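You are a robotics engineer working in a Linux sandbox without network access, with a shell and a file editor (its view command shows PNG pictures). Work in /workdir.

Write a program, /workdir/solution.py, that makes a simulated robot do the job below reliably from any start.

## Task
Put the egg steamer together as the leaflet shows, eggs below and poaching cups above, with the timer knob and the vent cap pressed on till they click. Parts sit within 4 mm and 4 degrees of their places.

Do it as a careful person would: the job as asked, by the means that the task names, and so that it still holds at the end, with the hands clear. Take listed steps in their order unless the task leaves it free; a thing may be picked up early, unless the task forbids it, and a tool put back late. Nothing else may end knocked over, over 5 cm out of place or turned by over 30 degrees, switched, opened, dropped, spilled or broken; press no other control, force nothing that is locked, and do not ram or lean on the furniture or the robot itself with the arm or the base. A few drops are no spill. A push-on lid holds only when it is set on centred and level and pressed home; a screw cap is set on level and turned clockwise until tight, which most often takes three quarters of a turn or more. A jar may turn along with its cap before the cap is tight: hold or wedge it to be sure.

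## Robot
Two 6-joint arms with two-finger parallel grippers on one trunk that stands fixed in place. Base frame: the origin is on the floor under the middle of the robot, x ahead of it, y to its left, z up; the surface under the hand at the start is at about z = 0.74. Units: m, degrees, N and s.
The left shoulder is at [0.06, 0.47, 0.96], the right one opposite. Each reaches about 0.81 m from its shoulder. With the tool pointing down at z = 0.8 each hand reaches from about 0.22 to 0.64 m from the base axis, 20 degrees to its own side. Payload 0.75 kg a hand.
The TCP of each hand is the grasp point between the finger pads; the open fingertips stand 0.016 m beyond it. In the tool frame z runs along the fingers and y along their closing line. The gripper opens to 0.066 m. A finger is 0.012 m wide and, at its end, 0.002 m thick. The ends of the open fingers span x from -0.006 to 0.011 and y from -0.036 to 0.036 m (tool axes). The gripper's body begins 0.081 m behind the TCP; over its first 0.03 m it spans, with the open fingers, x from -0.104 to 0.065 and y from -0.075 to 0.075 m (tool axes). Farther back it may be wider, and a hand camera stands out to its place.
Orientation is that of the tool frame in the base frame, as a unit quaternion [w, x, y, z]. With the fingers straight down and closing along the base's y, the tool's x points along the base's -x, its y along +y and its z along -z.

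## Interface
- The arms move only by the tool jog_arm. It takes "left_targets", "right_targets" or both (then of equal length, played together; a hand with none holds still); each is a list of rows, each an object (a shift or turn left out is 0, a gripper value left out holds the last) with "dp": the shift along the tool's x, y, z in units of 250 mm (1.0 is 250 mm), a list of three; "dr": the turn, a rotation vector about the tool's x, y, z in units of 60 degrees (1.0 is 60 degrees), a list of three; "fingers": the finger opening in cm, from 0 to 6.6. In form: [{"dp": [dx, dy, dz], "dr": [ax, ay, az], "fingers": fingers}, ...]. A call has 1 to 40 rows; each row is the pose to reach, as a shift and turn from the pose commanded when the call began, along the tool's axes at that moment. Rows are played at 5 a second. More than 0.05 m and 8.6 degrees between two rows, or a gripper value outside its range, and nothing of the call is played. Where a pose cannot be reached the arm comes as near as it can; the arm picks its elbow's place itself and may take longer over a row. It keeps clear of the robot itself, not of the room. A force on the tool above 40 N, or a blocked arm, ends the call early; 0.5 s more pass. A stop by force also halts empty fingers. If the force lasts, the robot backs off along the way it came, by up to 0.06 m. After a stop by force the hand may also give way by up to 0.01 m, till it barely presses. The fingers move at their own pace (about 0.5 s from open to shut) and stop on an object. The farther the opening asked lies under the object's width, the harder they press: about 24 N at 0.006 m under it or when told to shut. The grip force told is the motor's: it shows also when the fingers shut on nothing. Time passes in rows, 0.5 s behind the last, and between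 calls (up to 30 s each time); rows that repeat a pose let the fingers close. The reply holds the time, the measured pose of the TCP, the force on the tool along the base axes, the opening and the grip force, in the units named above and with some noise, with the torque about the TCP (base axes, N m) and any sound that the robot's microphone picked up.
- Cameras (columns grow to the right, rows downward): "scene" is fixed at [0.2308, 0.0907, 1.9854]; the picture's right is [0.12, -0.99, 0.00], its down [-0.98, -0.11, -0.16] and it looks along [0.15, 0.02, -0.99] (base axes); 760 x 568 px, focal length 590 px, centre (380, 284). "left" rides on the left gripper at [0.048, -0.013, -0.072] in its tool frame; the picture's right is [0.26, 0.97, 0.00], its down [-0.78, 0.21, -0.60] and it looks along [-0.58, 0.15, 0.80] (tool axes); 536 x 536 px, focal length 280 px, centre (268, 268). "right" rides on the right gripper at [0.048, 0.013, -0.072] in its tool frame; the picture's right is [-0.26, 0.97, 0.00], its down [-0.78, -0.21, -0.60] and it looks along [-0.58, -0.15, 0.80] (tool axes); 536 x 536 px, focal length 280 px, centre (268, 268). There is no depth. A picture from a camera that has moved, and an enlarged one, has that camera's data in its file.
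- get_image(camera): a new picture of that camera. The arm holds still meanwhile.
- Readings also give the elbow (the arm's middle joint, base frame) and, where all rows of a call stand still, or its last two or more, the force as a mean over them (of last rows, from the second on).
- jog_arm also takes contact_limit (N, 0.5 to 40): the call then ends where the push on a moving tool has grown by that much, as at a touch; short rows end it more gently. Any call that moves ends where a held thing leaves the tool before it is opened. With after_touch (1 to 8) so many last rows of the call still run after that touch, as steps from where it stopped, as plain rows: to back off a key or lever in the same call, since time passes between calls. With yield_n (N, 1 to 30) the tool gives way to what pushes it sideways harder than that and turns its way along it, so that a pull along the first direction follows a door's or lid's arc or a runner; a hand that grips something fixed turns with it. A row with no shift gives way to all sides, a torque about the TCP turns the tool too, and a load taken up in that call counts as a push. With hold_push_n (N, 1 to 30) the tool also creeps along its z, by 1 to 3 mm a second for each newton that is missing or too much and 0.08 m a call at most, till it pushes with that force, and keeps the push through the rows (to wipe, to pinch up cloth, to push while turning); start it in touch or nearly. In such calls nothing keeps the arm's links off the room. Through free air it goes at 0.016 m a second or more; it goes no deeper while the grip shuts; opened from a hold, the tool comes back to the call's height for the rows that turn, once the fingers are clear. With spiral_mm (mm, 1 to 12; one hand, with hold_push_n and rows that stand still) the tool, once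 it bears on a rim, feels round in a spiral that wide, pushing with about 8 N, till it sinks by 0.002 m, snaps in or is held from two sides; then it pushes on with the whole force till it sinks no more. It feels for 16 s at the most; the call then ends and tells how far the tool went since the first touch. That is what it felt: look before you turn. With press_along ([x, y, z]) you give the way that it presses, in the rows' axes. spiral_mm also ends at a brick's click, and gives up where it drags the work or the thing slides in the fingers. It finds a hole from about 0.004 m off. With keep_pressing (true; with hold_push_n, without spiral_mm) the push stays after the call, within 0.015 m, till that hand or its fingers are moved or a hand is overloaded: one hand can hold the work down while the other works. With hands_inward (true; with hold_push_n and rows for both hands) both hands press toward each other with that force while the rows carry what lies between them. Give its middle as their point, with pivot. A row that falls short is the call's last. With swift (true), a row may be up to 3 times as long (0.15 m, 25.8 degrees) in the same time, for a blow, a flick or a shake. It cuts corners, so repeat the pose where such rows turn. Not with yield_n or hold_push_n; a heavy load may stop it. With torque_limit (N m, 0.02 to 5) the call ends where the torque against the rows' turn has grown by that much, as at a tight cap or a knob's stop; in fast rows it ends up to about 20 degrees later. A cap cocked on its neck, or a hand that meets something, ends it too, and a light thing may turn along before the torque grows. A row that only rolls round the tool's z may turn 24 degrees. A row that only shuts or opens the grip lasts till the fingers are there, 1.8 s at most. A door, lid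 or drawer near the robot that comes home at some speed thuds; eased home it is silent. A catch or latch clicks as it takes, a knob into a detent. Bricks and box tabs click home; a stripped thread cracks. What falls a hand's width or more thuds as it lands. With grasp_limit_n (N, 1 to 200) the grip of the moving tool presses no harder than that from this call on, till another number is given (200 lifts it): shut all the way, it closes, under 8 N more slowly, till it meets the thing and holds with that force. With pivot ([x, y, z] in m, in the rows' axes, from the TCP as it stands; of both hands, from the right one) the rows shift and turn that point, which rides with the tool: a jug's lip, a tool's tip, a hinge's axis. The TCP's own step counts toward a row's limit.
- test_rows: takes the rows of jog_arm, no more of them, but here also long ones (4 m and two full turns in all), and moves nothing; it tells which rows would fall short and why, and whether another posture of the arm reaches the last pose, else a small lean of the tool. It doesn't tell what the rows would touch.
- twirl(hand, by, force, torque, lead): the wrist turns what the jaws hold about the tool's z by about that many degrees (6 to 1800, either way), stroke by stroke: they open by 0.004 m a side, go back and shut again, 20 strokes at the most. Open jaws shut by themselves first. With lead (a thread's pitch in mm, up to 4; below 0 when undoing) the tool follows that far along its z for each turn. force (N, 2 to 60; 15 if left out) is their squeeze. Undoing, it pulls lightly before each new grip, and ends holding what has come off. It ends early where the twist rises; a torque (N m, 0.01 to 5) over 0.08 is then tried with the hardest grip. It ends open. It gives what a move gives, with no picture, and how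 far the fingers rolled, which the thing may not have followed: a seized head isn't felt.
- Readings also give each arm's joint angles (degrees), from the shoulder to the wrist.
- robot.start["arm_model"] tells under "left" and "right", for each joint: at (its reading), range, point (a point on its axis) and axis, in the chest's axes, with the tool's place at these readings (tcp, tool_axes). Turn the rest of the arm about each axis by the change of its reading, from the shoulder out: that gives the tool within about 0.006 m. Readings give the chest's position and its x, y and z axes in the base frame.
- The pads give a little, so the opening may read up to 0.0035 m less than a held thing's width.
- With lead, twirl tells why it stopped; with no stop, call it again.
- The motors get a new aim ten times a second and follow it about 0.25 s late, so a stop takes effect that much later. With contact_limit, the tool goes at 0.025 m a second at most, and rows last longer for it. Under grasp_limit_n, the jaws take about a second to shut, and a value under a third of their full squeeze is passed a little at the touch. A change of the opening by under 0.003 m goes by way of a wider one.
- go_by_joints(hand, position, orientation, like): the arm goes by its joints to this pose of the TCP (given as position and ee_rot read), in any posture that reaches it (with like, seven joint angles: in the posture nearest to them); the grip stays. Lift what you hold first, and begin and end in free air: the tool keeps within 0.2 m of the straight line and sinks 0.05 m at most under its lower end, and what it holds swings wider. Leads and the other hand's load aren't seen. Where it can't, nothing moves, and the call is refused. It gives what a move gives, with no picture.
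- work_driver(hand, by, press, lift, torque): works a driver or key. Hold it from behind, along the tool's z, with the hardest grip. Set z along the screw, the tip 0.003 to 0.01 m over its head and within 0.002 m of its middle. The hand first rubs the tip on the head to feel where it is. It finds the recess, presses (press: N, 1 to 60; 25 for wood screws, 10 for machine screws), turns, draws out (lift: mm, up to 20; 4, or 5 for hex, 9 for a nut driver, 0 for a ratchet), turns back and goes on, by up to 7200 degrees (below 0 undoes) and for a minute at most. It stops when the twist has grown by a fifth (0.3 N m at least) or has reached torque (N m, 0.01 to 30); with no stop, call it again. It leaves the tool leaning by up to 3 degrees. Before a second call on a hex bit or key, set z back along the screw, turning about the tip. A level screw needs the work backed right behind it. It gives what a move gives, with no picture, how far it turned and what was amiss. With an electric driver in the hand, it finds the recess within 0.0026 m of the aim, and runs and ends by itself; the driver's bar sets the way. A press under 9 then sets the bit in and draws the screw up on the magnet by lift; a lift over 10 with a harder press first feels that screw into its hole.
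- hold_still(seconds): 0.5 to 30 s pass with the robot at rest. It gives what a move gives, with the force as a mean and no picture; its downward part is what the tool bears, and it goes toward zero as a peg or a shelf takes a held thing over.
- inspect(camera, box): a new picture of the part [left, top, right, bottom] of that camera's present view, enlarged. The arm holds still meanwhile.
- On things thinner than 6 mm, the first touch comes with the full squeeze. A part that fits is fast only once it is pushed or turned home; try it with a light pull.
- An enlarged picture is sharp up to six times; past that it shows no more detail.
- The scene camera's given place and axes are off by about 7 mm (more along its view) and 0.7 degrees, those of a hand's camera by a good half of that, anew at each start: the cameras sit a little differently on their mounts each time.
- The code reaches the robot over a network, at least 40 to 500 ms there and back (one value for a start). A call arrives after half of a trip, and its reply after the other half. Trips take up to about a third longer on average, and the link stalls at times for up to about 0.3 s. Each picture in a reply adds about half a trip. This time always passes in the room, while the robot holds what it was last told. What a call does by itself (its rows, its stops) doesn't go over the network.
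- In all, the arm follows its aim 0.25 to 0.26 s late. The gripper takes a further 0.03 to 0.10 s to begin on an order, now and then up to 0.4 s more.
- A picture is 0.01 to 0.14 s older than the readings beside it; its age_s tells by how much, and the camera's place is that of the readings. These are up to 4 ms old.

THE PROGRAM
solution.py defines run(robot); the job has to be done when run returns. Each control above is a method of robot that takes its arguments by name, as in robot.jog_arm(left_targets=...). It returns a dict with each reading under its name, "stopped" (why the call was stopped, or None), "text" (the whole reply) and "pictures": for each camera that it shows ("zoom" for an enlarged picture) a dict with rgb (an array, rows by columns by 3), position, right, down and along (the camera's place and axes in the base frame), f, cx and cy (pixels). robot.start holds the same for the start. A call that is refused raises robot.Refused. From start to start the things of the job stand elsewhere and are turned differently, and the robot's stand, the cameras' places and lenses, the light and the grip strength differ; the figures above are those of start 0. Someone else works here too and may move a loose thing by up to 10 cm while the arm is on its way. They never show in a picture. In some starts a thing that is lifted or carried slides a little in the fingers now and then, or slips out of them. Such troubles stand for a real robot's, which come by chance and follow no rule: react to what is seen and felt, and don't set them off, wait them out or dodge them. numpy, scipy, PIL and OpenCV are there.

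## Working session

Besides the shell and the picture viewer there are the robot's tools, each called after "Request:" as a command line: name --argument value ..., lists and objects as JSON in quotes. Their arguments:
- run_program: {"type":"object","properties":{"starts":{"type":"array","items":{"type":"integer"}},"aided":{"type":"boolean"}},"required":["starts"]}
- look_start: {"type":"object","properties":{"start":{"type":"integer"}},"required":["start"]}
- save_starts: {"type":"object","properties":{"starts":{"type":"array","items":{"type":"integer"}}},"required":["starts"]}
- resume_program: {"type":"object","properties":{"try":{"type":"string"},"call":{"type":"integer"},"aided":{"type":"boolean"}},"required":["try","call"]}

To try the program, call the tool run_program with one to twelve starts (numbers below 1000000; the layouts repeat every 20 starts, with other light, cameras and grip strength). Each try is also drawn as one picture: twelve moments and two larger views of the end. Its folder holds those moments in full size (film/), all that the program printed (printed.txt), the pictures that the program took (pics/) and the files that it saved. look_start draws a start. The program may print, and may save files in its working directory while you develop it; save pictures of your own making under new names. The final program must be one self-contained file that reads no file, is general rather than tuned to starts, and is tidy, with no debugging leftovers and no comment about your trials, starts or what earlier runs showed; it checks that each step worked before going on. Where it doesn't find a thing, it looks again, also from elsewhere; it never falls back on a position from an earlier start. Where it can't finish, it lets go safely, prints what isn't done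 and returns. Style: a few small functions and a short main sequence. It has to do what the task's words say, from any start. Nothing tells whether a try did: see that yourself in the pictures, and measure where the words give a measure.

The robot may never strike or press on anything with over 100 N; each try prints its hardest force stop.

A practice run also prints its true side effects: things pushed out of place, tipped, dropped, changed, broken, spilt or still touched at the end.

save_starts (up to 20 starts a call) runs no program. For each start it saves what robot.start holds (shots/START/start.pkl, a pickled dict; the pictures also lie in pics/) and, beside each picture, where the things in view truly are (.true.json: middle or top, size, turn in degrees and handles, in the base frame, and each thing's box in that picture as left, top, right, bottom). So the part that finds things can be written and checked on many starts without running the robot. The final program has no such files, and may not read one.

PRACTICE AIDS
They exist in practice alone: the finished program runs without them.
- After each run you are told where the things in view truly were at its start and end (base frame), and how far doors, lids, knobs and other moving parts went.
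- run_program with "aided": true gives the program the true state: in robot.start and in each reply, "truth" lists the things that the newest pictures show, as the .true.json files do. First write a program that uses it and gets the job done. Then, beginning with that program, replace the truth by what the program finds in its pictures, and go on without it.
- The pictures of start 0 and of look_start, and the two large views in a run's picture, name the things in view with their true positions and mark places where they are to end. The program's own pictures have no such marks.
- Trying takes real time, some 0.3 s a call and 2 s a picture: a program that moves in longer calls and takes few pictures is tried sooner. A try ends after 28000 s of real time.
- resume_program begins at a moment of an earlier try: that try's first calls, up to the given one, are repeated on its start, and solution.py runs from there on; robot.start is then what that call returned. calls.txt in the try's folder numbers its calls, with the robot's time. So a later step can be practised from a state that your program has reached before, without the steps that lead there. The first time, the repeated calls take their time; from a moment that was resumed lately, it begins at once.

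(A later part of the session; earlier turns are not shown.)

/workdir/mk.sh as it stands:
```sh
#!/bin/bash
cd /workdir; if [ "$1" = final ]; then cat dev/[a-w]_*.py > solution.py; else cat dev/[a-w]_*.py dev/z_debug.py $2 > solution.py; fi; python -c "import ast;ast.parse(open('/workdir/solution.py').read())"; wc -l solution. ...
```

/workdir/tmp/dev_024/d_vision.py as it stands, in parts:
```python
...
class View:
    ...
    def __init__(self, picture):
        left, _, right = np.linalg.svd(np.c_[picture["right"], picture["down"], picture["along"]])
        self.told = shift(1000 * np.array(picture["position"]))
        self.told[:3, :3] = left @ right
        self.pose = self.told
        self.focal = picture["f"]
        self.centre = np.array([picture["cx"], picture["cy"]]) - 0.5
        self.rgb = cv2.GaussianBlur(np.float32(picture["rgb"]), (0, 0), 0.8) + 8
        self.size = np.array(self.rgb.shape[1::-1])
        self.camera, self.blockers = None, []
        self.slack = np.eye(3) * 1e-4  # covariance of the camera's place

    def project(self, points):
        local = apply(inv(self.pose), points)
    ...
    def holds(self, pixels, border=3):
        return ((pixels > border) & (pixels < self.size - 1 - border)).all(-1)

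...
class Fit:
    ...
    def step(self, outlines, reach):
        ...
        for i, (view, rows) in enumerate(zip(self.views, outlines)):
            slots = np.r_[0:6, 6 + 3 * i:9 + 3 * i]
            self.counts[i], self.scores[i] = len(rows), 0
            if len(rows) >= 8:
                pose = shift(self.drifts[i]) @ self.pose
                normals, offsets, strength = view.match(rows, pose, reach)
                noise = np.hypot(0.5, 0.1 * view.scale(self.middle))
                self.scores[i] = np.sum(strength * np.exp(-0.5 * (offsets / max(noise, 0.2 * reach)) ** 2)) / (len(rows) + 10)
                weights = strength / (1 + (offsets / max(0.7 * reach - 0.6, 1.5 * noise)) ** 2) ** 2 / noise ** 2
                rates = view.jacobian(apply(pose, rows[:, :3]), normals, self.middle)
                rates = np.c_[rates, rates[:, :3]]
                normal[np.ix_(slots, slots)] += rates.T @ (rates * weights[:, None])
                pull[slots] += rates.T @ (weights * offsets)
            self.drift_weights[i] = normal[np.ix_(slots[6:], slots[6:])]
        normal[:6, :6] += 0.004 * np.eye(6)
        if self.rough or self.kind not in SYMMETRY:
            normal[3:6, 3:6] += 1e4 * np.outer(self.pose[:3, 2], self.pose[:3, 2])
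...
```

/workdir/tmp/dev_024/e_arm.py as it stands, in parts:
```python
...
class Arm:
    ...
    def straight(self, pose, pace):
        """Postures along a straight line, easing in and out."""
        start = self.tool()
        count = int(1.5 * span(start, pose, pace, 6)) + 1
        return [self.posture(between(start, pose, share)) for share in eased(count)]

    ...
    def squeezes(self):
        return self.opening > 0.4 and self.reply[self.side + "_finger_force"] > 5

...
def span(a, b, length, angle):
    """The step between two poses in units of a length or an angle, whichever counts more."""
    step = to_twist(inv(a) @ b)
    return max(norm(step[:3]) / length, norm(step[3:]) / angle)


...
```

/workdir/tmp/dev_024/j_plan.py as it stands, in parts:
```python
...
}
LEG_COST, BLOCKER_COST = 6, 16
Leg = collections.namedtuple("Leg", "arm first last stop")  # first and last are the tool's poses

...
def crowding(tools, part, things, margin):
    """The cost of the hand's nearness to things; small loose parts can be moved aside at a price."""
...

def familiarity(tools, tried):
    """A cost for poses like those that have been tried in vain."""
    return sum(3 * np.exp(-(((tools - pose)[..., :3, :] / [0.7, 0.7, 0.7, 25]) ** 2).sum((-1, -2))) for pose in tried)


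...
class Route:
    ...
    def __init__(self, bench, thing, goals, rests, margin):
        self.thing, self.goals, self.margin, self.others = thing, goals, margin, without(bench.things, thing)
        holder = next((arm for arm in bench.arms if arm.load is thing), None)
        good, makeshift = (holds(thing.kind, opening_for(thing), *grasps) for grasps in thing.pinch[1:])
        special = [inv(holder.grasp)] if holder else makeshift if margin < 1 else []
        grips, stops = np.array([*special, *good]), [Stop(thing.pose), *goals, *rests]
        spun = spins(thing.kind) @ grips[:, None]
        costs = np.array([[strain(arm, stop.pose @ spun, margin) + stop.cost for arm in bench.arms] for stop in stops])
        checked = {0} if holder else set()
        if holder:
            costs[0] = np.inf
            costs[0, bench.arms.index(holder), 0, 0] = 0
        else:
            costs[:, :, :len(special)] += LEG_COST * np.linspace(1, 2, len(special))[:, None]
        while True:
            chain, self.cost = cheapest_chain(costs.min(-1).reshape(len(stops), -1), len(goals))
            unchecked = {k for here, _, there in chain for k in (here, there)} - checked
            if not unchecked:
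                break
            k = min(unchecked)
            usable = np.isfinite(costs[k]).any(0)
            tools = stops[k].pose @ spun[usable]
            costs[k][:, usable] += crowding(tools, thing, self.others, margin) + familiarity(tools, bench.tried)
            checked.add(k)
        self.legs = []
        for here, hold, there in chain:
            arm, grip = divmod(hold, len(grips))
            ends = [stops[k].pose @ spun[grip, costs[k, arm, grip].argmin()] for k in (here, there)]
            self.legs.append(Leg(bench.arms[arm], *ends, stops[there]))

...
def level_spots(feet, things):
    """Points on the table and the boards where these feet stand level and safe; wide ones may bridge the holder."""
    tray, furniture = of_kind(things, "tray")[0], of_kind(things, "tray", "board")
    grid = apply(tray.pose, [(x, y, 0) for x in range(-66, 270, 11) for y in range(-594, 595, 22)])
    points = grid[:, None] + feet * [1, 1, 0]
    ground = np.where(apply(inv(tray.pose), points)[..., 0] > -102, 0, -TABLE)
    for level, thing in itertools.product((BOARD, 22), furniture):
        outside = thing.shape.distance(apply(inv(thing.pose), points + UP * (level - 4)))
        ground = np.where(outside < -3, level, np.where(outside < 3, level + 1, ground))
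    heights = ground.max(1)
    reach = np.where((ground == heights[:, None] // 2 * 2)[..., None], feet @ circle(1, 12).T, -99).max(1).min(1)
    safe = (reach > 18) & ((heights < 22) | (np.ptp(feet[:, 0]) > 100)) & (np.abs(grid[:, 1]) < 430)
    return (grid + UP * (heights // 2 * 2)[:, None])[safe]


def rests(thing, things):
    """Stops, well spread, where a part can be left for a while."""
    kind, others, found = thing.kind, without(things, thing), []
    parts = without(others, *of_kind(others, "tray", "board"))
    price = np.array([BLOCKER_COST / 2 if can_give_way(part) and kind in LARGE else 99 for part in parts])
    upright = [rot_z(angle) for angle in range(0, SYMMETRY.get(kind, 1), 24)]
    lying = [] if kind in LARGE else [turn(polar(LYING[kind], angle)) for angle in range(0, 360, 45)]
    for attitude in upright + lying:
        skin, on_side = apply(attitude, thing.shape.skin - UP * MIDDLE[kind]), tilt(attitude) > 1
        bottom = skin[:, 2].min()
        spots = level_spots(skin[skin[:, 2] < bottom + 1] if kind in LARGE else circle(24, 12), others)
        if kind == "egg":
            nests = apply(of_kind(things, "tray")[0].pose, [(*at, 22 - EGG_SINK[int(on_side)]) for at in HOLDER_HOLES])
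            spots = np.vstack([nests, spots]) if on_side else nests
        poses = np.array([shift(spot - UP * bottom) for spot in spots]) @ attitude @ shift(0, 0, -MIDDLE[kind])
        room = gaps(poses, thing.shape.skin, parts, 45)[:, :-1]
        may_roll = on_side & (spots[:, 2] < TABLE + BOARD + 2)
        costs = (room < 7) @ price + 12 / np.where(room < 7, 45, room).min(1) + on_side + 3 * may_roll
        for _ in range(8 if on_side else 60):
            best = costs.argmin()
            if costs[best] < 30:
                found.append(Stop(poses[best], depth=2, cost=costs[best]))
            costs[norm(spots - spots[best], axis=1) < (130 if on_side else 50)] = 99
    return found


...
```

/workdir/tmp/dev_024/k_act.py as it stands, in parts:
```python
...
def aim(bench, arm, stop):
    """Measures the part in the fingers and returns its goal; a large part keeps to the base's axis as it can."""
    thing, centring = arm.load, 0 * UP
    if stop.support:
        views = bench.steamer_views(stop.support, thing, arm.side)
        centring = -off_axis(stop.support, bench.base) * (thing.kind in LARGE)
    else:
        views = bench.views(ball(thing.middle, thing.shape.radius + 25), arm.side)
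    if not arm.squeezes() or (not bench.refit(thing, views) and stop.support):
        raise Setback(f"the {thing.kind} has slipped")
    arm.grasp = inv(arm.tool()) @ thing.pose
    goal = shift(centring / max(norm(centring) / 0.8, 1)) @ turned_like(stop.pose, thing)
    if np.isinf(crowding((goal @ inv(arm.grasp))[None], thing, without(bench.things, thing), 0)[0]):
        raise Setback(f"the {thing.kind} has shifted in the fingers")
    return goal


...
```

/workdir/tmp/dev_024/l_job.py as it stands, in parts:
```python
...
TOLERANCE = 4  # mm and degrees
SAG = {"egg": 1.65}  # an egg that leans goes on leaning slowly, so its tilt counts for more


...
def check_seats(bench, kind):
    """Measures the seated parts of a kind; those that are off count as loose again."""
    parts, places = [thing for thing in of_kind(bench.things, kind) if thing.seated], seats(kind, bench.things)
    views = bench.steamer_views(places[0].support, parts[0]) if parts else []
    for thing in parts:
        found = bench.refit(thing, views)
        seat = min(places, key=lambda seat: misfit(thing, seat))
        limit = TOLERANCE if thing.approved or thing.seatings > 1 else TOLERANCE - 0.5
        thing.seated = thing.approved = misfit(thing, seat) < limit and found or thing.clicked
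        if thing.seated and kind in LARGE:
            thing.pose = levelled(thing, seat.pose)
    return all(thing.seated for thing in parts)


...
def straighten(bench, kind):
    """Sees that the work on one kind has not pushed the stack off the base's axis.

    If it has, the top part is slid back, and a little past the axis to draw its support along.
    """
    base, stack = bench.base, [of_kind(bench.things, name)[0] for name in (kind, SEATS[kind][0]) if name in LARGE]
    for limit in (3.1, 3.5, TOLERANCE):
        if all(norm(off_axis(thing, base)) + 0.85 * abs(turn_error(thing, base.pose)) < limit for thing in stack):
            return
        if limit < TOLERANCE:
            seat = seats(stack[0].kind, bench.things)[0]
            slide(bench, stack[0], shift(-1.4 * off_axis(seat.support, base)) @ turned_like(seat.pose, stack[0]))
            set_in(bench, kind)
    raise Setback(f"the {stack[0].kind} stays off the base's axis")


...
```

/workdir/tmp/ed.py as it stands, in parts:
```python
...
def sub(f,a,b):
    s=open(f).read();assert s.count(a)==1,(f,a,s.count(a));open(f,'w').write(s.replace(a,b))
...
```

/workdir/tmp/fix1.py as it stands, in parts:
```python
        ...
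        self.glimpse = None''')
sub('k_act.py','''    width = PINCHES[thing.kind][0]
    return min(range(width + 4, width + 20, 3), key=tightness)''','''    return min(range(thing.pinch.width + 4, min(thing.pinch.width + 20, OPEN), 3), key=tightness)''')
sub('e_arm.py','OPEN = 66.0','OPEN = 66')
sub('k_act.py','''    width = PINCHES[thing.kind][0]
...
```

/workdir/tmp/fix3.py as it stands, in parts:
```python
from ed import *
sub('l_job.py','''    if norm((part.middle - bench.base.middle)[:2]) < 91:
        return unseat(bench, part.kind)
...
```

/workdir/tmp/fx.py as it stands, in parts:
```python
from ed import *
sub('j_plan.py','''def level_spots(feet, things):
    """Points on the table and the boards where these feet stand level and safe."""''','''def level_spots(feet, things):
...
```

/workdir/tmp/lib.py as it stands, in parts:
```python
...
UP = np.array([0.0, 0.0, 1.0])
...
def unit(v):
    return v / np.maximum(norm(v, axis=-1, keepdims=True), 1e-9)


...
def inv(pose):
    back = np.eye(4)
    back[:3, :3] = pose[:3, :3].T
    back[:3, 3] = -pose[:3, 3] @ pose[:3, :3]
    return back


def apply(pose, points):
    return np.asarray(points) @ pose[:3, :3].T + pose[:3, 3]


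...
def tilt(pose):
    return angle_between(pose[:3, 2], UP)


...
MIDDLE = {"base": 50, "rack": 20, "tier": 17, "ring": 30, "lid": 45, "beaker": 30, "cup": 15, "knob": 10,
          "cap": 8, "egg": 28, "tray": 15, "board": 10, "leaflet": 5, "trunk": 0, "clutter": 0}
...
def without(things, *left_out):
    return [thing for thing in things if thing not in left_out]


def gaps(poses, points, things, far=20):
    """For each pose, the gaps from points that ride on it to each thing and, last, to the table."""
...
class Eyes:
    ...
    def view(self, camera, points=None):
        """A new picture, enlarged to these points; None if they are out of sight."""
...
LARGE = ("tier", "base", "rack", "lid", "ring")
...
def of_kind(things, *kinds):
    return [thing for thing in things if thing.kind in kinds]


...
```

```bash
cd /workdir; cat dev/a_math.py dev/f_room.py dev/g_sight.py dev/z_debug.py
```

```text
"""Assembles the egg steamer in the leaflet's order. Lengths are in mm, angles in degrees."""
import collections
import contextlib
import functools
import itertools
import re

import cv2
import numpy as np
from scipy.linalg import block_diag
from scipy.spatial import ConvexHull
from scipy.spatial.transform import Rotation

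# ---------------------------------------------------------------- poses

UP = np.array([0.0, 0.0, 1.0])
norm = np.linalg.norm


def unit(v):
    return v / np.maximum(norm(v, axis=-1, keepdims=True), 1e-9)


def turn(vector):
    """Pose that turns about a rotation vector."""
    pose = np.eye(4)
    pose[:3, :3] = cv2.Rodrigues(np.radians(np.asarray(vector, float)))[0]
    return pose


def shift(*vector):
    pose = np.eye(4)
    pose[:3, 3] = np.ravel(vector)
    return pose


def rot_y(angle):
    return turn([0, angle, 0])


def rot_z(angle):
    return turn([0, 0, angle])


def inv(pose):
    back = np.eye(4)
    back[:3, :3] = pose[:3, :3].T
    back[:3, 3] = -pose[:3, 3] @ pose[:3, :3]
    return back


def apply(pose, points):
    return np.asarray(points) @ pose[:3, :3].T + pose[:3, 3]


def from_twist(twist):
    """Pose from a shift (first three) and a rotation vector (last three)."""
    return shift(twist[:3]) @ turn(twist[3:])


def to_twist(pose):
    return np.r_[pose[:3, 3], Rotation.from_matrix(pose[:3, :3]).as_rotvec(degrees=True)]


def between(a, b, share):
    step = to_twist(inv(a) @ b)
    return a @ from_twist(step * share)


def angle_between(a, b):
    return np.degrees(np.arctan2(norm(np.cross(a, b)), np.dot(a, b)))


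def swing(a, b):
    """Shortest turn that takes direction a to direction b."""
    return turn(unit(np.cross(a, b) + [1e-8, 0, 0]) * angle_between(a, b))


def heading(v):
    return np.degrees(np.arctan2(v[1], v[0]))


def polar(radius, angle, z=0.0):
    a = np.radians(angle)
    return np.stack(np.broadcast_arrays(radius * np.cos(a), radius * np.sin(a), z), -1)


def tilt(pose):
    return angle_between(pose[:3, 2], UP)


def circle(radius, count, z=0.0):
    return polar(radius, np.arange(count) * 360 / count, z)


def subdivided(corners, pitch):
    """A polyline with points put in so that no coordinate steps by more than pitch."""
    corners = np.array(corners, float)
    pieces = [np.linspace(a, b, int(np.max(np.abs(b - a) / pitch)) + 2)[1:] for a, b in zip(corners, corners[1:])]
    return np.vstack([corners[:1], *pieces])


def eased(count):
    return (1 - np.cos(np.pi * np.arange(1, count + 1) / count)) / 2


# ---------------------------------------------------------------- things, gaps and routes

PARK = np.array([38.0, 10, 98, -56, 109, 0])


class Thing:
    def __init__(self, kind, pose):
        self.kind, self.shape, self.pose = kind, SHAPES[kind], pose
        self.pinch = PINCHES.get(kind)
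        self.glimpse = None  # its fit in the last picture of the whole table
        self.seatings = 0
        self.seated = self.approved = self.clicked = False

    @property
    def middle(self):
        return apply(self.pose, [0, 0, MIDDLE[self.kind]])

    @property
    def skin(self):
        return apply(self.pose, self.shape.skin)


def without(things, *left_out):
    return [thing for thing in things if thing not in left_out]


def gaps(poses, points, things, far=20):
    """For each pose, the gaps from points that ride on it to each thing and, last, to the table."""
    poses = np.asarray(poses)
    cloud = points @ poses[:, :3, :3].swapaxes(1, 2) + poses[:, None, :3, 3]
    found = np.full((len(poses), len(things) + 1), far, float)
    found[:, -1] = np.minimum(cloud[..., 2].min(1) - TABLE, far)
    owners, cloud = np.repeat(np.arange(len(poses)), len(points)), cloud.reshape(-1, 3)
    x, y, z = cloud.T.copy()
    for k, thing in enumerate(things):
        skin = thing.skin
        low, high = skin.min(0) - far, skin.max(0) + far
        near = np.flatnonzero((z < high[2]) & (x > low[0]) & (x < high[0]) & (y > low[1]) & (y < high[1]))
        if len(near):
            np.minimum.at(found[:, k], owners[near], thing.shape.clearance(apply(inv(thing.pose), cloud[near])))
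    return found


def raised(arm, q, height):
    """The posture with the tool lifted to at least this height, drawn in or leaning where the arm needs it."""
    pose = arm.tool(q)
    if height <= pose[2, 3]:
        return q
    pose = shift(0, 0, height - pose[2, 3]) @ pose
    inward = unit((arm.foot - pose)[:3, 3] * [1, 1, 0])
    changes = sorted(itertools.product(range(0, 150, 4), range(0, 40, 4)), key=lambda change: change[0] + 6 * change[1])
    choices = arm.postures(np.array([moved(pose, np.r_[inward * step, np.cross(UP, inward) * lean], pose[:3, 3])
                                     for step, lean in changes]))
    return choices[np.argmax(within_limits(choices, 0) & (choices[:, 2] > min(q[2], 30)))]


def travel(arm, goal, things, opening=None):
    """Takes the hand and its load to a posture, no higher than it takes to clear everything."""
    points = hand_shape(max(round(arm.opening), opening or 0)).skin
    if arm.load:
        points = np.vstack([points, apply(arm.grasp, arm.load.shape.skin)])
    obstacles, routes = without(things, arm.load), []
    for height in TABLE + np.arange(60, 400, 30):
        corners = [arm.joints, raised(arm, arm.joints, height), raised(arm, goal, height), goal]
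        if not within_limits(np.array(corners[1:]), -0.1).all():
            continue
        up, across, down = (gaps([arm.tool(q) for q in subdivided(leg, [2, 2, 3, 6, 6, 10])], points, obstacles).min(1)
                            for leg in zip(corners, corners[1:]))
        routes.append((min(up.min() - min(up[0], 12) + 1.5, across.min() - 18, down.min() - min(down[-1], 12) + 1.5), corners))
        if routes[-1][0] > 0:
            break
    spare, corners = max(routes, key=lambda route: route[0], default=(-99, None))
    if spare < -9:
        raise Setback("there is no free way")
    path = [q for a, b in zip(corners, corners[1:]) if np.abs(a - b).max() > 0.5
            for q in arm.sweep(a, b, 30 if arm.load else 42)]
    arm.follow(path or [goal], arm.send, opening)


def take_posture(arm, posture, things):
    """Takes a posture that is given for the left arm; the right arm mirrors it."""
    posture = posture * np.where([1, 0, 0, 1, 0, 1], arm.outward, 1)
    if np.abs(arm.joints - posture).max() > 3:
        travel(arm, posture, things)
        arm.go_by_joints(posture)


# ---------------------------------------------------------------- the cameras

class Eyes:
    """Takes pictures and gives them the calibrated places of their cameras."""

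    def __init__(self, robot, arms):
        self.robot, self.arms = robot, {arm.side: arm for arm in arms}
        self.whole = {name: View(picture) for name, picture in robot.start["pictures"].items()}
        self.scene = self.whole["scene"].told

    def place(self, camera):
        return self.scene if camera == "scene" else self.arms[camera].tool() @ self.arms[camera].lens()

    def view(self, camera, points=None):
        """A new picture, enlarged to these points; None if they are out of sight."""
        whole, frame = self.whole[camera], None
        whole.pose = self.place(camera)
        if points is not None:
            pixels = whole.project(points)
            if whole.holds(pixels).mean() < 0.25:
                return None
            low, high = np.maximum(pixels.min(0), 0), np.minimum(pixels.max(0), whole.size)
            size = np.clip(high - low, whole.size.max() / 6, whole.size)
            corner = np.clip((low + high - size) / 2, 0, whole.size - size)
            frame = np.r_[corner, corner + size].round().astype(int).tolist() if (size < 0.85 * whole.size).any() else None
        reply = self.robot.inspect(camera=camera, box=frame) if frame else self.robot.get_image(camera=camera)
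        view = View(reply["pictures"]["zoom" if frame else camera])
        view.camera, view.pose = camera, whole.pose
        view.slack = np.eye(3) * (0.3 if camera == "scene" else 2)
        for side, arm in self.arms.items():
            view.blockers += [(fingers_shape(round(arm.opening)), arm.tool())] if side == camera else arm.bodies()
        return view


def ball(centre, radius):
    return centre + np.vstack([circle(radius * np.cos(a), 8, radius * np.sin(a)) for a in (-1, 0, 1)])


def base_misfits(arm, errors, sightings, base):
    """How far the base, as seen from each posture, lies from where it stands, in sigmas."""
    lens, misfits = arm.lens(errors), []
    centre = shift(35, 0, 50)
    for q, seen in sightings:
        expected = inv(arm.tool(q, errors) @ lens) @ base.pose @ centre
        sight = (seen @ centre)[:3, 3]
        miss = (sight - expected[:3, 3]) @ swing(UP, sight)[:3, :3]
        misfits += [miss / np.hypot(0.25, norm(sight) * np.array([0.0008, 0.0008, 0.002])),
                    to_twist(inv(expected) @ seen)[3:] / 0.12]
    return np.concatenate(misfits)


def slopes(function, x):
    value = function(x)
    return value, np.array([(function(x + 0.01 * step) - value) / 0.01 for step in np.eye(len(x))]).T


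def solve_errors(arm, sightings, base):
    """Robust least squares for the arm's errors; returns each sighting's worst misfit."""
    for _ in range(3):
        misfits, rates = slopes(lambda errors: base_misfits(arm, errors, sightings, base), arm.errors)
        weights = np.ones(len(misfits))
        for _ in range(5):
            step = np.linalg.solve(rates.T @ (rates * weights[:, None]) + np.diag(ERROR_SPREAD ** -2.0),
                                   -rates.T @ (weights * misfits) - arm.errors / ERROR_SPREAD ** 2)
            worst = np.abs(misfits + rates @ step).reshape(-1, 6).max(1)
            weights = np.repeat(1 / (1 + (worst / 3) ** 4), 6)
        arm.errors = arm.errors + step
        if np.abs(step).max() < 1:
            break
    return worst


def viewpoints(arm, base, things, count):
    """Postures as unlike as can be from which the hand's camera sees the base, in a short tour."""
    random, postures = np.random.default_rng(0), []
    marks = apply(base.pose, np.vstack([circle(91, 10, 65), [(162, 62, 34), (162, -62, 34)]]))
    ahead = heading(base.middle - arm.foot[:3, 3])
    while len(postures) < 12 * count:
        around, steep, distance, nod, aside, roll = random.uniform([-80, 10, 170, -24, -15, -150], [80, 55, 420, -8, 15, 150])
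        camera = (shift(marks.mean(0)) @ rot_z(ahead + around) @ rot_y(180 - steep) @ shift(0, 0, -distance)
                  @ rot_z(90 + roll * random.uniform()) @ turn([nod, aside, 0]))
        pose = camera @ inv(arm.mount)
        q, local = arm.postures(pose), apply(inv(camera), marks)
        if not within_limits(q) or q[2] < 32 or (np.abs(local[:, :2]) > 0.85 * local[:, 2:]).any():
            continue
        hand = apply(pose, hand_shape(OPEN).skin)
        if hand[:, 2].min() > max(thing.skin[:, 2].max() for thing in things if thing.kind != "leaflet") + 35:
            if hand[:, 0].max() < base.middle[0] + 70:
                postures.append(q)
    postures, scale = np.array(postures), np.array([12, 25, 35, 30, 25, 70])
    chosen = [np.argmin(norm((postures - postures.mean(0)) / scale, axis=1))]
    while len(chosen) < count:
        chosen.append(np.argmax(norm((postures[:, None] - postures[chosen]) / scale, axis=2).min(1)))
    tour = [chosen.pop(0)]
    while chosen:
        chosen.sort(key=lambda k: np.abs(postures[k] - postures[tour[-1]]).max())
        tour.append(chosen.pop(0))
    return postures[tour]


def sight_base(view, base, things, doubt):
    """The base's pose as a hand's camera sees it, or None. doubt is the pointing error to allow for."""
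    eye = view.pose[:3, 3]
    fit = Fit("base", base.pose, [view], [40, 40, 40, 8, 8, 8], without(things, base))
    fits = []
    for _, pose in [(0, base.pose)] + fit.slides(doubt / 57 * (norm(base.middle - eye) + 130), 5):
        turned = moved(base.pose, to_twist(swing(base.pose[:3, 3] - eye, pose[:3, 3] - eye)), eye)
        fits.append(fit.branch(turned).refine(*(14, 10)[:2 * (doubt > 2)], 7, 4, 2))
    fit = best_of(fits).search(6).shake((4, 0, 0), (0, 4, 0), (0, 0, 5))
    return inv(view.pose) @ fit.pose if fit.score > 0.4 else None


def calibrate(eyes, arm, base, things):
    """Finds the arm's joint and camera errors by looking at the base from many postures."""
    sightings, misfits = [], []
    for q in [*viewpoints(arm, base, things, 11), None]:
        if q is None:
            take_posture(arm, PARK, things)
        else:
            travel(arm, q, things)
        doubt = (9, 8, 5, 3, 2)[min(len(sightings), 4)]
        view = eyes.view(arm.side, np.vstack([base.skin[::5] + offset for offset in circle(8 + 9 * doubt, 4)]))
        seen = view and sight_base(view, base, things, doubt)
        if seen is not None:
            sightings.append((arm.joints, seen))
            misfits = solve_errors(arm, sightings, base)
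    if np.sum(np.less(misfits, 4)) < 8:
        raise Setback(f"the {arm.side} hand's camera does not see the base where it should")




# ================================================================ development only
import pickle,time,traceback,builtins,copy
np.set_printoptions(precision=1,suppress=True,linewidth=200)
OUT=open('out.txt','w');DBG=dict(t=0,n=0,truth=None,bench=None,k=0,pic=0)
def say(*a): builtins.print('%6.1f'%DBG['t'],*a,file=OUT,flush=True)
def print(*a):
    say('PRINT',*a)
    if not str(a[0]).startswith('Setback'): builtins.print(*a)
KIND={'steamer base':'base','egg rack':'rack','brown egg':'egg','steam ring':'ring','poaching tier':'tier','poaching cup':'cup','domed lid':'lid','water beaker':'beaker','vent cap':'cap'}
class Spy:
    def __init__(s,r): s.r=r;s.start=r.start;s.Refused=r.Refused
    def __getattr__(s,name):
        def f(**k):
            r=getattr(s.r,name)(**k);DBG['n']+=1;DBG['t']=r.get('time',DBG['t'])
            if r.get('pictures'):
                DBG['pic']+=1
                if k.get('camera')=='scene' and r.get('truth'): DBG['truth']=r['truth']
            extra=[l for l in r['text'].split('\n') if l and not l.startswith(('time','left_','right_','chest')) and 'joints allow a turn' not in l]
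            if name not in('inspect','get_image') and (extra or r['stopped']): say('   TEXT',DBG['n'],name,extra,r['stopped'])
            return r
        return f
def true_base():
    t=[t for t in DBG['truth'] or [] if 'base' in t['name']]
    if t: DBG['tb']=shift(t[0]['centre'][0]*1000,t[0]['centre'][1]*1000,740)@rot_z(t[0]['yaw'])@shift(-35.5,0,0)
    return DBG.get('tb')
def versus(kind,pose):
    T=[t for t in DBG['truth'] or [] if KIND.get(t['name'])==kind];tb=true_base()
    if not T or tb is None: return ''
    c=apply(tb@inv(DBG['bench'].base.pose)@pose,SHAPES[kind].centre);t=min(T,key=lambda t:norm(np.array(t['centre'])*1000-c))
    return 'err %s tilt %.1f/%s'%(c-np.array(t['centre'])*1000,tilt(pose),t.get('tilt'))
def snap(tag,views,thing,pose=None):
    pose=thing.pose if pose is None else pose;ims=[];DBG['k']+=1;b=DBG['bench']
    for v in views:
        im=np.uint8(np.clip(v.rgb-8,0,255))[:,:,::-1].copy()
        for t,P,col in [(b.base,b.base.pose,(255,200,0)),(thing,pose,(0,255,0))]:
            for p in v.project(apply(P,v.visible(t.shape,P,[o for o in without(b.things,t) if o.kind!=t.kind or norm((o.pose-P)[:3,3])>30])[:,:3])): cv2.circle(im,tuple(map(int,p*16)),14,col,-1,cv2.LINE_AA,4)
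        s=480/max(im.shape);im=cv2.resize(im,None,fx=s,fy=s,interpolation=cv2.INTER_AREA);o=np.zeros((480,480,3),np.uint8);o[:im.shape[0],:im.shape[1]]=im[:480,:480];ims.append(o)
    if ims: cv2.imwrite('d%03d_%s_%s.jpg'%(DBG['k'],tag,thing.kind),np.hstack(ims))
    return 'd%03d'%DBG['k']
def state():
    b=DBG['bench'];return dict(things=[(t.kind,t.pose,bool(t.seated)) for t in b.things],q=[a.joints for a in b.arms],errors=[a.errors for a in b.arms],opening=[a.opening for a in b.arms],scene=b.eyes.scene,truth=DBG['truth'],call=DBG['n'],t=DBG['t'],tried=list(b.tried),
        load=[(b.things.index(a.load),a.grasp) if a.load else None for a in b.arms])
LOG=open('log.pkl','wb')
def log(**k): pickle.dump(k,LOG);LOG.flush()
def hook(owner,name):
    def deco(f):
        old=owner[name] if isinstance(owner,dict) else getattr(owner,name)
        new=lambda *a,**k:f(old,*a,**k)
        owner.__setitem__(name,new) if isinstance(owner,dict) else setattr(owner,name,new)
    return deco
GL=globals()
@hook(Eyes,'view')
def _(old,s,*a):
    v=old(s,*a)
    if v: v.id=DBG['pic'];log(what='view',id=v.id,camera=v.camera,pose=v.pose,focal=v.focal,centre=v.centre,**state())
    return v
@hook(Fit,'shake')
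def _(old,s,*a): DBG['fit']=old(s,*a);return DBG['fit']
@hook(GL,'identify')
def _(old,kind,spot,views,things,*a):
    f=old(kind,spot,views,things,*a)
    if kind not in FURNITURE: say('  identify',kind,f.middle,'%.2f'%f.score,(100*f.scores).round(),versus(kind,f.pose),[v.id for v in views],snap('id',views,Thing(kind,f.pose)) if DBG.get('begun') or f.score<LEAST_SCORE[kind]*1.2 else '')
    return f
@hook(Bench,'refit')
def _(old,s,thing,views,*a):
    p=thing.pose;r=old(s,thing,views,*a);f=DBG['fit']
    say('  refit',thing.kind,r,'%.2f'%f.score,(100*f.scores).round(),'moved',f.departure(),versus(thing.kind,f.pose) if len(views)>1 else '',[v.id for v in views],snap('refit',views,thing,f.pose));return r
@hook(Bench,'steamer_views')
def _(old,s,support,*a):
    p,p2=s.base.pose,inv(s.base.pose)@support.pose;V=old(s,support,*a)
    say('  anchor base',to_twist(inv(p)@s.base.pose)[[0,1,5]],support.kind,to_twist(inv(s.base.pose)@support.pose)[[0,1,5]],'drift',*[s.eyes.place(v.camera)[:3,3]-v.pose[:3,3] for v in V]);return V
@hook(Arm,'land')
def _(old,s,pose,point,*a,**k):
    n=DBG['n']
    try: old(s,pose,point,*a,**k)
    finally: say('  land',DBG['n']-n,'miss',apply(s.tool(),point)-apply(pose,point),'q',s.joints.round())
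@hook(Arm,'sink_to')
def _(old,s,pose): old(s,pose);say('  sunk',(s.tool()-pose)[:3,3],'F',s.reply[s.side+'_contact_force'])
@hook(Arm,'touch_down')
def _(old,s,pose): old(s,pose);say('  down',(s.tool()-pose)[:3,3],to_twist(s.tool()@inv(pose))[3:])
@hook(Arm,'give')
def _(old,s,f,p): g=old(s,f,p);say('  give',g,'tip',apply(s.tool(),p),'F',s.reply[s.side+'_contact_force']);return g
@hook(Arm,'grip')
def _(old,s,o,**k): old(s,o,**k);say('  grip',o,'->%.1f'%s.opening,s.reply[s.side+'_finger_force'])
@hook(GL,'aim')
def _(old,b,arm,stop): g=old(b,arm,stop);say('  aim miss',(arm.load.pose-g)[:3,3],to_twist(arm.load.pose@inv(g))[3:]);return g
@hook(GL,'withdraw')
def _(old,arm): say('  withdraw from',arm.tool()[:3,3],'F',arm.reply[arm.side+'_contact_force']);old(arm)
@hook(GL,'pick')
def _(old,b,thing,leg):
    DBG['begun']=1;log(what='pick',**state());say('PICK',thing.kind,leg.arm.side,thing.middle.round(),'tilt %.0f lean %.0f'%(tilt(thing.pose),180-tilt(leg.first)),'call',DBG['n'],'cpu %.0f'%time.process_time());old(b,thing,leg)
@hook(GL,'place')
def _(old,b,leg):
    say('PLACE',leg.arm.load.kind,'seat' if leg.stop.support else 'rest',leg.stop.pose[:3,3].round(),'tilt %.0f lean %.0f'%(tilt(leg.stop.pose),180-tilt(leg.last)),'call',DBG['n']);old(b,leg)
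@hook(GL,'check_seats')
def _(old,b,kind):
    DBG['mis']=[];r=old(b,kind)
    if DBG['mis']: say('CHECK',kind,r,np.array(DBG['mis'][len(SEATS[kind][1])::len(SEATS[kind][1])+1]))
    return r
@hook(GL,'misfit')
def _(old,t,seat):
    m=old(t,seat);DBG['mis'].append(m)
    if len(DBG['mis'])%(len(SEATS[t.kind][1])+1)==0: say('  misfit',to_twist(inv(seat.pose)@t.pose)[:3],'tilt %.1f'%tilt(inv(seat.pose)@t.pose))
    return m
@hook(GL,'slide')
def _(old,b,t,g): log(what='pick',**state());say('SLIDE',t.kind,off_axis(t,b.base),'%.1f'%turn_error(t,b.base.pose),'by',(g-t.pose)[:2,3],'call',DBG['n']);old(b,t,g)
@hook(Arm,'shove')
def _(old,s,pose):
    n=DBG['n'];a=s.tool();old(s,pose);say('  shove',DBG['n']-n,(a-pose)[:3,3],to_twist(a@inv(pose))[3:],'->',(s.tool()-pose)[:3,3],to_twist(s.tool()@inv(pose))[3:],'F',s.reply[s.side+'_contact_force'])
@hook(GL,'assemble')
def _(old,b,kind):
    old(b,kind);say('STEP',kind,*['%s %s %.1f'%(t.kind,off_axis(t,b.base)[:2],turn_error(t,b.base.pose)) for t in b.things if t.seated and t.kind in LARGE],'pics',DBG['pic'])
@hook(GL,'calibrate')
def _(old,eyes,arm,*a): old(eyes,arm,*a);say('calibrated',arm.side,arm.errors)
def final_truth(b):
    b.eyes.view('scene');tb=true_base()
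    for t in DBG['truth'] or []:
        if t['name'] in KIND: say('TRUE',KIND[t['name']],apply(inv(tb),np.array(t['centre'])*1000)-SHAPES[KIND[t['name']]].centre*[0,0,1],'tilt',t.get('tilt'),'yaw',round(t['yaw']-heading(tb[:3,0])))
@hook(Bench,'__init__')
def _(old,s,r): DBG['bench']=s;old(s,r)
@hook(GL,'run')
def _(old,robot):
    log(what='start',start={k:v for k,v in robot.start.items()})
    try: old(Spy(robot));final_truth(DBG['bench'])
    except Exception: say(traceback.format_exc());builtins.print(traceback.format_exc()[-300:])
    say('END cpu',time.process_time())
```

```bash
cd /workdir/tmp; cat > fx25.py <<'EOF'
from ed import *
sub('j_plan.py','''    kind, others, found = thing.kind, without(things, thing), []
    parts = without(others, *of_kind(others, "tray", "board"))
''','''    kind, others, tray, found = thing.kind, without(things, thing), of_kind(things, "tray")[0], []
    parts = without(others, *of_kind(others, "tray", "board"))
    body = np.vstack([thing.shape.skin * [share, share, 1] for share in ((1, 0.6, 0.2) if kind in LARGE else (1,))])
''')
sub('j_plan.py','''apply(of_kind(things, "tray")[0].pose, [(*at, 22''','''apply(tray.pose, [(*at, 22''')
sub('j_plan.py','''room = gaps(poses, thing.shape.skin, parts, 45)[:, :-1]''','''room = gaps(poses, body, parts, 45)[:, :-1]''')
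sub('j_plan.py','''        costs = (room < 7) @ price + 12 / np.where(room < 7, 45, room).min(1) + on_side + 3 * may_roll
''','''        near_edge = np.exp((TABLE_EDGE - apply(inv(tray.pose), spots)[:, 0]) / 70)
        costs = (room < 7) @ price + 12 / np.where(room < 7, 45, room).min(1) + on_side + 3 * may_roll + 7 * near_edge
''')
sub('j_plan.py','''[..., 0] > -102, 0''','''[..., 0] > TABLE_EDGE, 0''')
sub('j_plan.py','''LEG_COST, BLOCKER_COST = 6, 16
''','''TABLE_EDGE = -102  # along the tray's x
LEG_COST, BLOCKER_COST = 6, 16
''')
sub('j_plan.py','''            costs[k][:, usable] += crowding(tools, thing, self.others, margin) + familiarity(tools, bench.tried)
''','''            risks = crowding(tools, thing, self.others, margin)
            if thing.kind == "egg" and stops[k].support:
                risks = 2.5 * risks + 4 * end_on(spun[usable])
            costs[k][:, usable] += risks + familiarity(tools, bench.tried)
''')
sub('j_plan.py','''def familiarity(tools''','''def end_on(holds):
    """How nearly (0 to 1) the hand's camera looks along a held egg's axis, which hides the egg's tilt."""
    return unit(holds[:, :3] @ [48, 0, -72, 1] - UP * MIDDLE["egg"])[:, 2] ** 4


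def familiarity(tools''')
sub('d_vision.py','''  # covariance of the camera's place
''','''  # covariance of the camera's place
        self.weight = 1
''')
sub('d_vision.py','''weights = strength / (1 + (offsets / max(0.7 * reach - 0.6, 1.5 * noise)) ** 2) ** 2 / noise ** 2''','''weights = strength / (1 + (offsets / max(0.7 * reach - 0.6, 1.5 * noise)) ** 2) ** 2 * view.weight / noise ** 2''')
sub('k_act.py','''    if not arm.squeezes() or (not bench.refit''','''    for view in views:
        view.weight = 1 / 16 if thing.kind == "egg" and view.camera == arm.side else 1
    if not arm.squeezes() or (not bench.refit''')
sub('l_job.py','''SAG = {"egg": 1.65}  # an egg that leans goes on leaning slowly, so its tilt counts for more
''','''SAG = {"egg": 1.6}  # an egg that leans goes on leaning slowly, so its tilt counts for more
RESERVE = {"egg": 1.2}  # a part that has just been set in has to be so much better; 0.5 for the other parts
''')
sub('l_job.py','''limit = TOLERANCE if thing.approved or thing.seatings > 1 else TOLERANCE - 0.5''','''limit = TOLERANCE - (0 if thing.approved else RESERVE.get(kind, 0.5) / max(thing.seatings, 1))''')
sub('l_job.py','''for limit in (3.1, 3.5, TOLERANCE):''','''for limit in np.linspace(3.6 if kind == "egg" else 3.1, TOLERANCE, 3):''')
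sub('e_arm.py','''count = int(1.5 * span(start, pose, pace, 6)) + 1''','''count = max(int(1.5 * span(start, pose, pace, 6)) + 1, 4)''')
EOF
python3 fx25.py; cd ..; ./mk.sh dev; cat tmp/p1.py; cat tmp/par.sh; grep -n "doubt\|weight" tmp/e12.py | head -20
```

```text
2192 solution.py
from runlog import *
def bench_of(n):
    d=Data(n);b=Bench(d)
    for a,e in zip(b.arms,d.P[-1]['errors']): a.errors=e
    b.things=[Thing('trunk',np.eye(4))]+[Thing(*f) for f in pickle.load(open(f'furn{n}.pkl','rb'))]+[Thing(k,p) for k,p in pickle.load(open(f'fine{n}.pkl','rb')) if k not in FURNITURE]
    b.base=of_kind(b.things,'base')[0]
    return b
def lean(T): return 180-tilt(T)
def dry(b,kinds=SEATS,secure=True):
    S=[];t0=time.time();b.home=b.base.pose;b.review=lambda k:None;lib.check_seats=lambda b,k:True
    def carry(b,r):
        L=r.legs[0];S.append('%s%s%s%d/%d%s%s'%('E'*(r.thing.pinch is EGG_ENDS),'['+r.thing.kind+']' if r.thing.kind!=K[0] else '',L.arm.side[0],lean(L.first),lean(L.last),'=%.0f'%(r.cost-6) if L.stop.support else ('~' if L.stop.pose[2,3]<778 else 'u') if tilt(L.stop.pose)>9 else '>','' if r.margin==1 else '(m%s)'%r.margin))
        r.thing.pose=L.stop.pose;r.thing.seated=L.stop.support is not None
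    def sl(b,t,g):
        r=Route(b,t,[Stop(t.pose)],[],.6);S.append('slide%s=%.0f'%((g-t.pose)[:2,3],r.cost));b.move(t,g)
    lib.carry,lib.slide=carry,sl;K=[None]
    if secure: secure_eggs(b)
    for kind in kinds:
        S.append(kind+':');K[0]=kind
        try: set_in(b,kind)
        except Setback as e: S.append('FAIL '+str(e));break
        if kind in('egg','cup','cap'):
            t=of_kind(b.things,SEATS[kind][0])[0];S.append('SL%.0f'%(Route(b,t,[Stop(t.pose@rot_z(4))],[],.6).cost-6))
    return '%ds '%(time.time()-t0)+' '.join(S)
if __name__=='__main__':
    for n in map(int,sys.argv[1:]): print(n,dry(bench_of(n)),flush=True)
#!/bin/bash
# par.sh script : run on starts 20..39 in two halves
cd /workdir/tmp; cat ../dev/[a-w]_*.py > lib.py; export NOCAT=1 OMP_NUM_THREADS=1 OPENBLAS_NUM_THREADS=1
python $1 $(seq 20 29) > o1.txt 2>&1 & python $1 $(seq 30 39) > o2.txt 2>&1; wait; cat o1.txt o2.txt
```

```bash
cd /workdir/tmp; cat ../dev/[a-w]_*.py > lib.py; export NOCAT=1 OMP_NUM_THREADS=1 OPENBLAS_NUM_THREADS=1; cp o1.txt o1_old.txt; cp o2.txt o2_old.txt; (python3 p1.py 20 33 > oa.txt 2>&1 &  python3 p1.py 34 30 > ob.txt 2>&1; wait); cat oa.txt ob.txt; echo; grep -h "^20 \|^33 \|^34 \|^30 " o1_old.txt o2_old.txt
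```

```text
20 77s knob: l30/29=10 beaker: r13/14~ l37/50=9 rack: l19/19=3 egg: l16/32=9 l51/50=17 r4/5u l41/53=12 l19/12u l38/56=11 r38/50> l9/8=8 SL2 ring: l3/3=2 tier: r3/4> l24/23=2 cup: l19/38=5 l35/35=6 l14/14=3 l9/8=3 SL3 lid: r19/20> l28/27=3 cap: r10/12> l30/29=16 SL10
33 94s [egg]l1/0> [egg]r11/12> knob: r36/35=12 beaker: r44/44=6 rack: l11/11=2 egg: l24/23=8 l50/50=16 l10/11=8 l12/11=8 l6/5=8 SL2 ring: l3/3=2 tier: r0/0> l36/35=4 cup: l26/26=4 l26/26=4 l9/8=2 l7/12~ l21/59=6 SL2 lid: r11/12> l28/27=3 cap: l39/38=28 SL10
34 105s [egg]l0/0> knob: [cup]r0/0> l54/53=30(m0.6) beaker: l36/35=4 rack: l24/24> r16/16=2 egg: r29/30=10 r37/35=14 r27/27=10 r45/44=15 l22/24> r6/6=8 SL2 ring: l3/4> r4/4=2 tier: r20/20=3 cup: r3/29=4 r30/30=5 r21/21=3 r32/33=5 SL2 lid: r23/24=2 cap: r25/27=21 SL10
30 106s knob: r0/0=4 beaker: r12/12=2 rack: l19/19=3 egg: slide[-10.9 -30.1]=10 l55/56=49(m0.6) l14/14=8 r14/15=8 l20/23=9 r14/12=8 SL2 ring: l7/8=2 tier: r24/24=3 cup: r6/36=4 l14/14=3 l14/14=3 r42/42=7 SL3 lid: r27/28=3 cap: r30/30=24 SL10
```

```bash
cd /workdir; cp -r dev tmp/dev_025; ./mk.sh dev; df -h /workdir | tail -1
```

```text
2192 solution.py
/dev/vda        252G   14G   68G  17% /
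```

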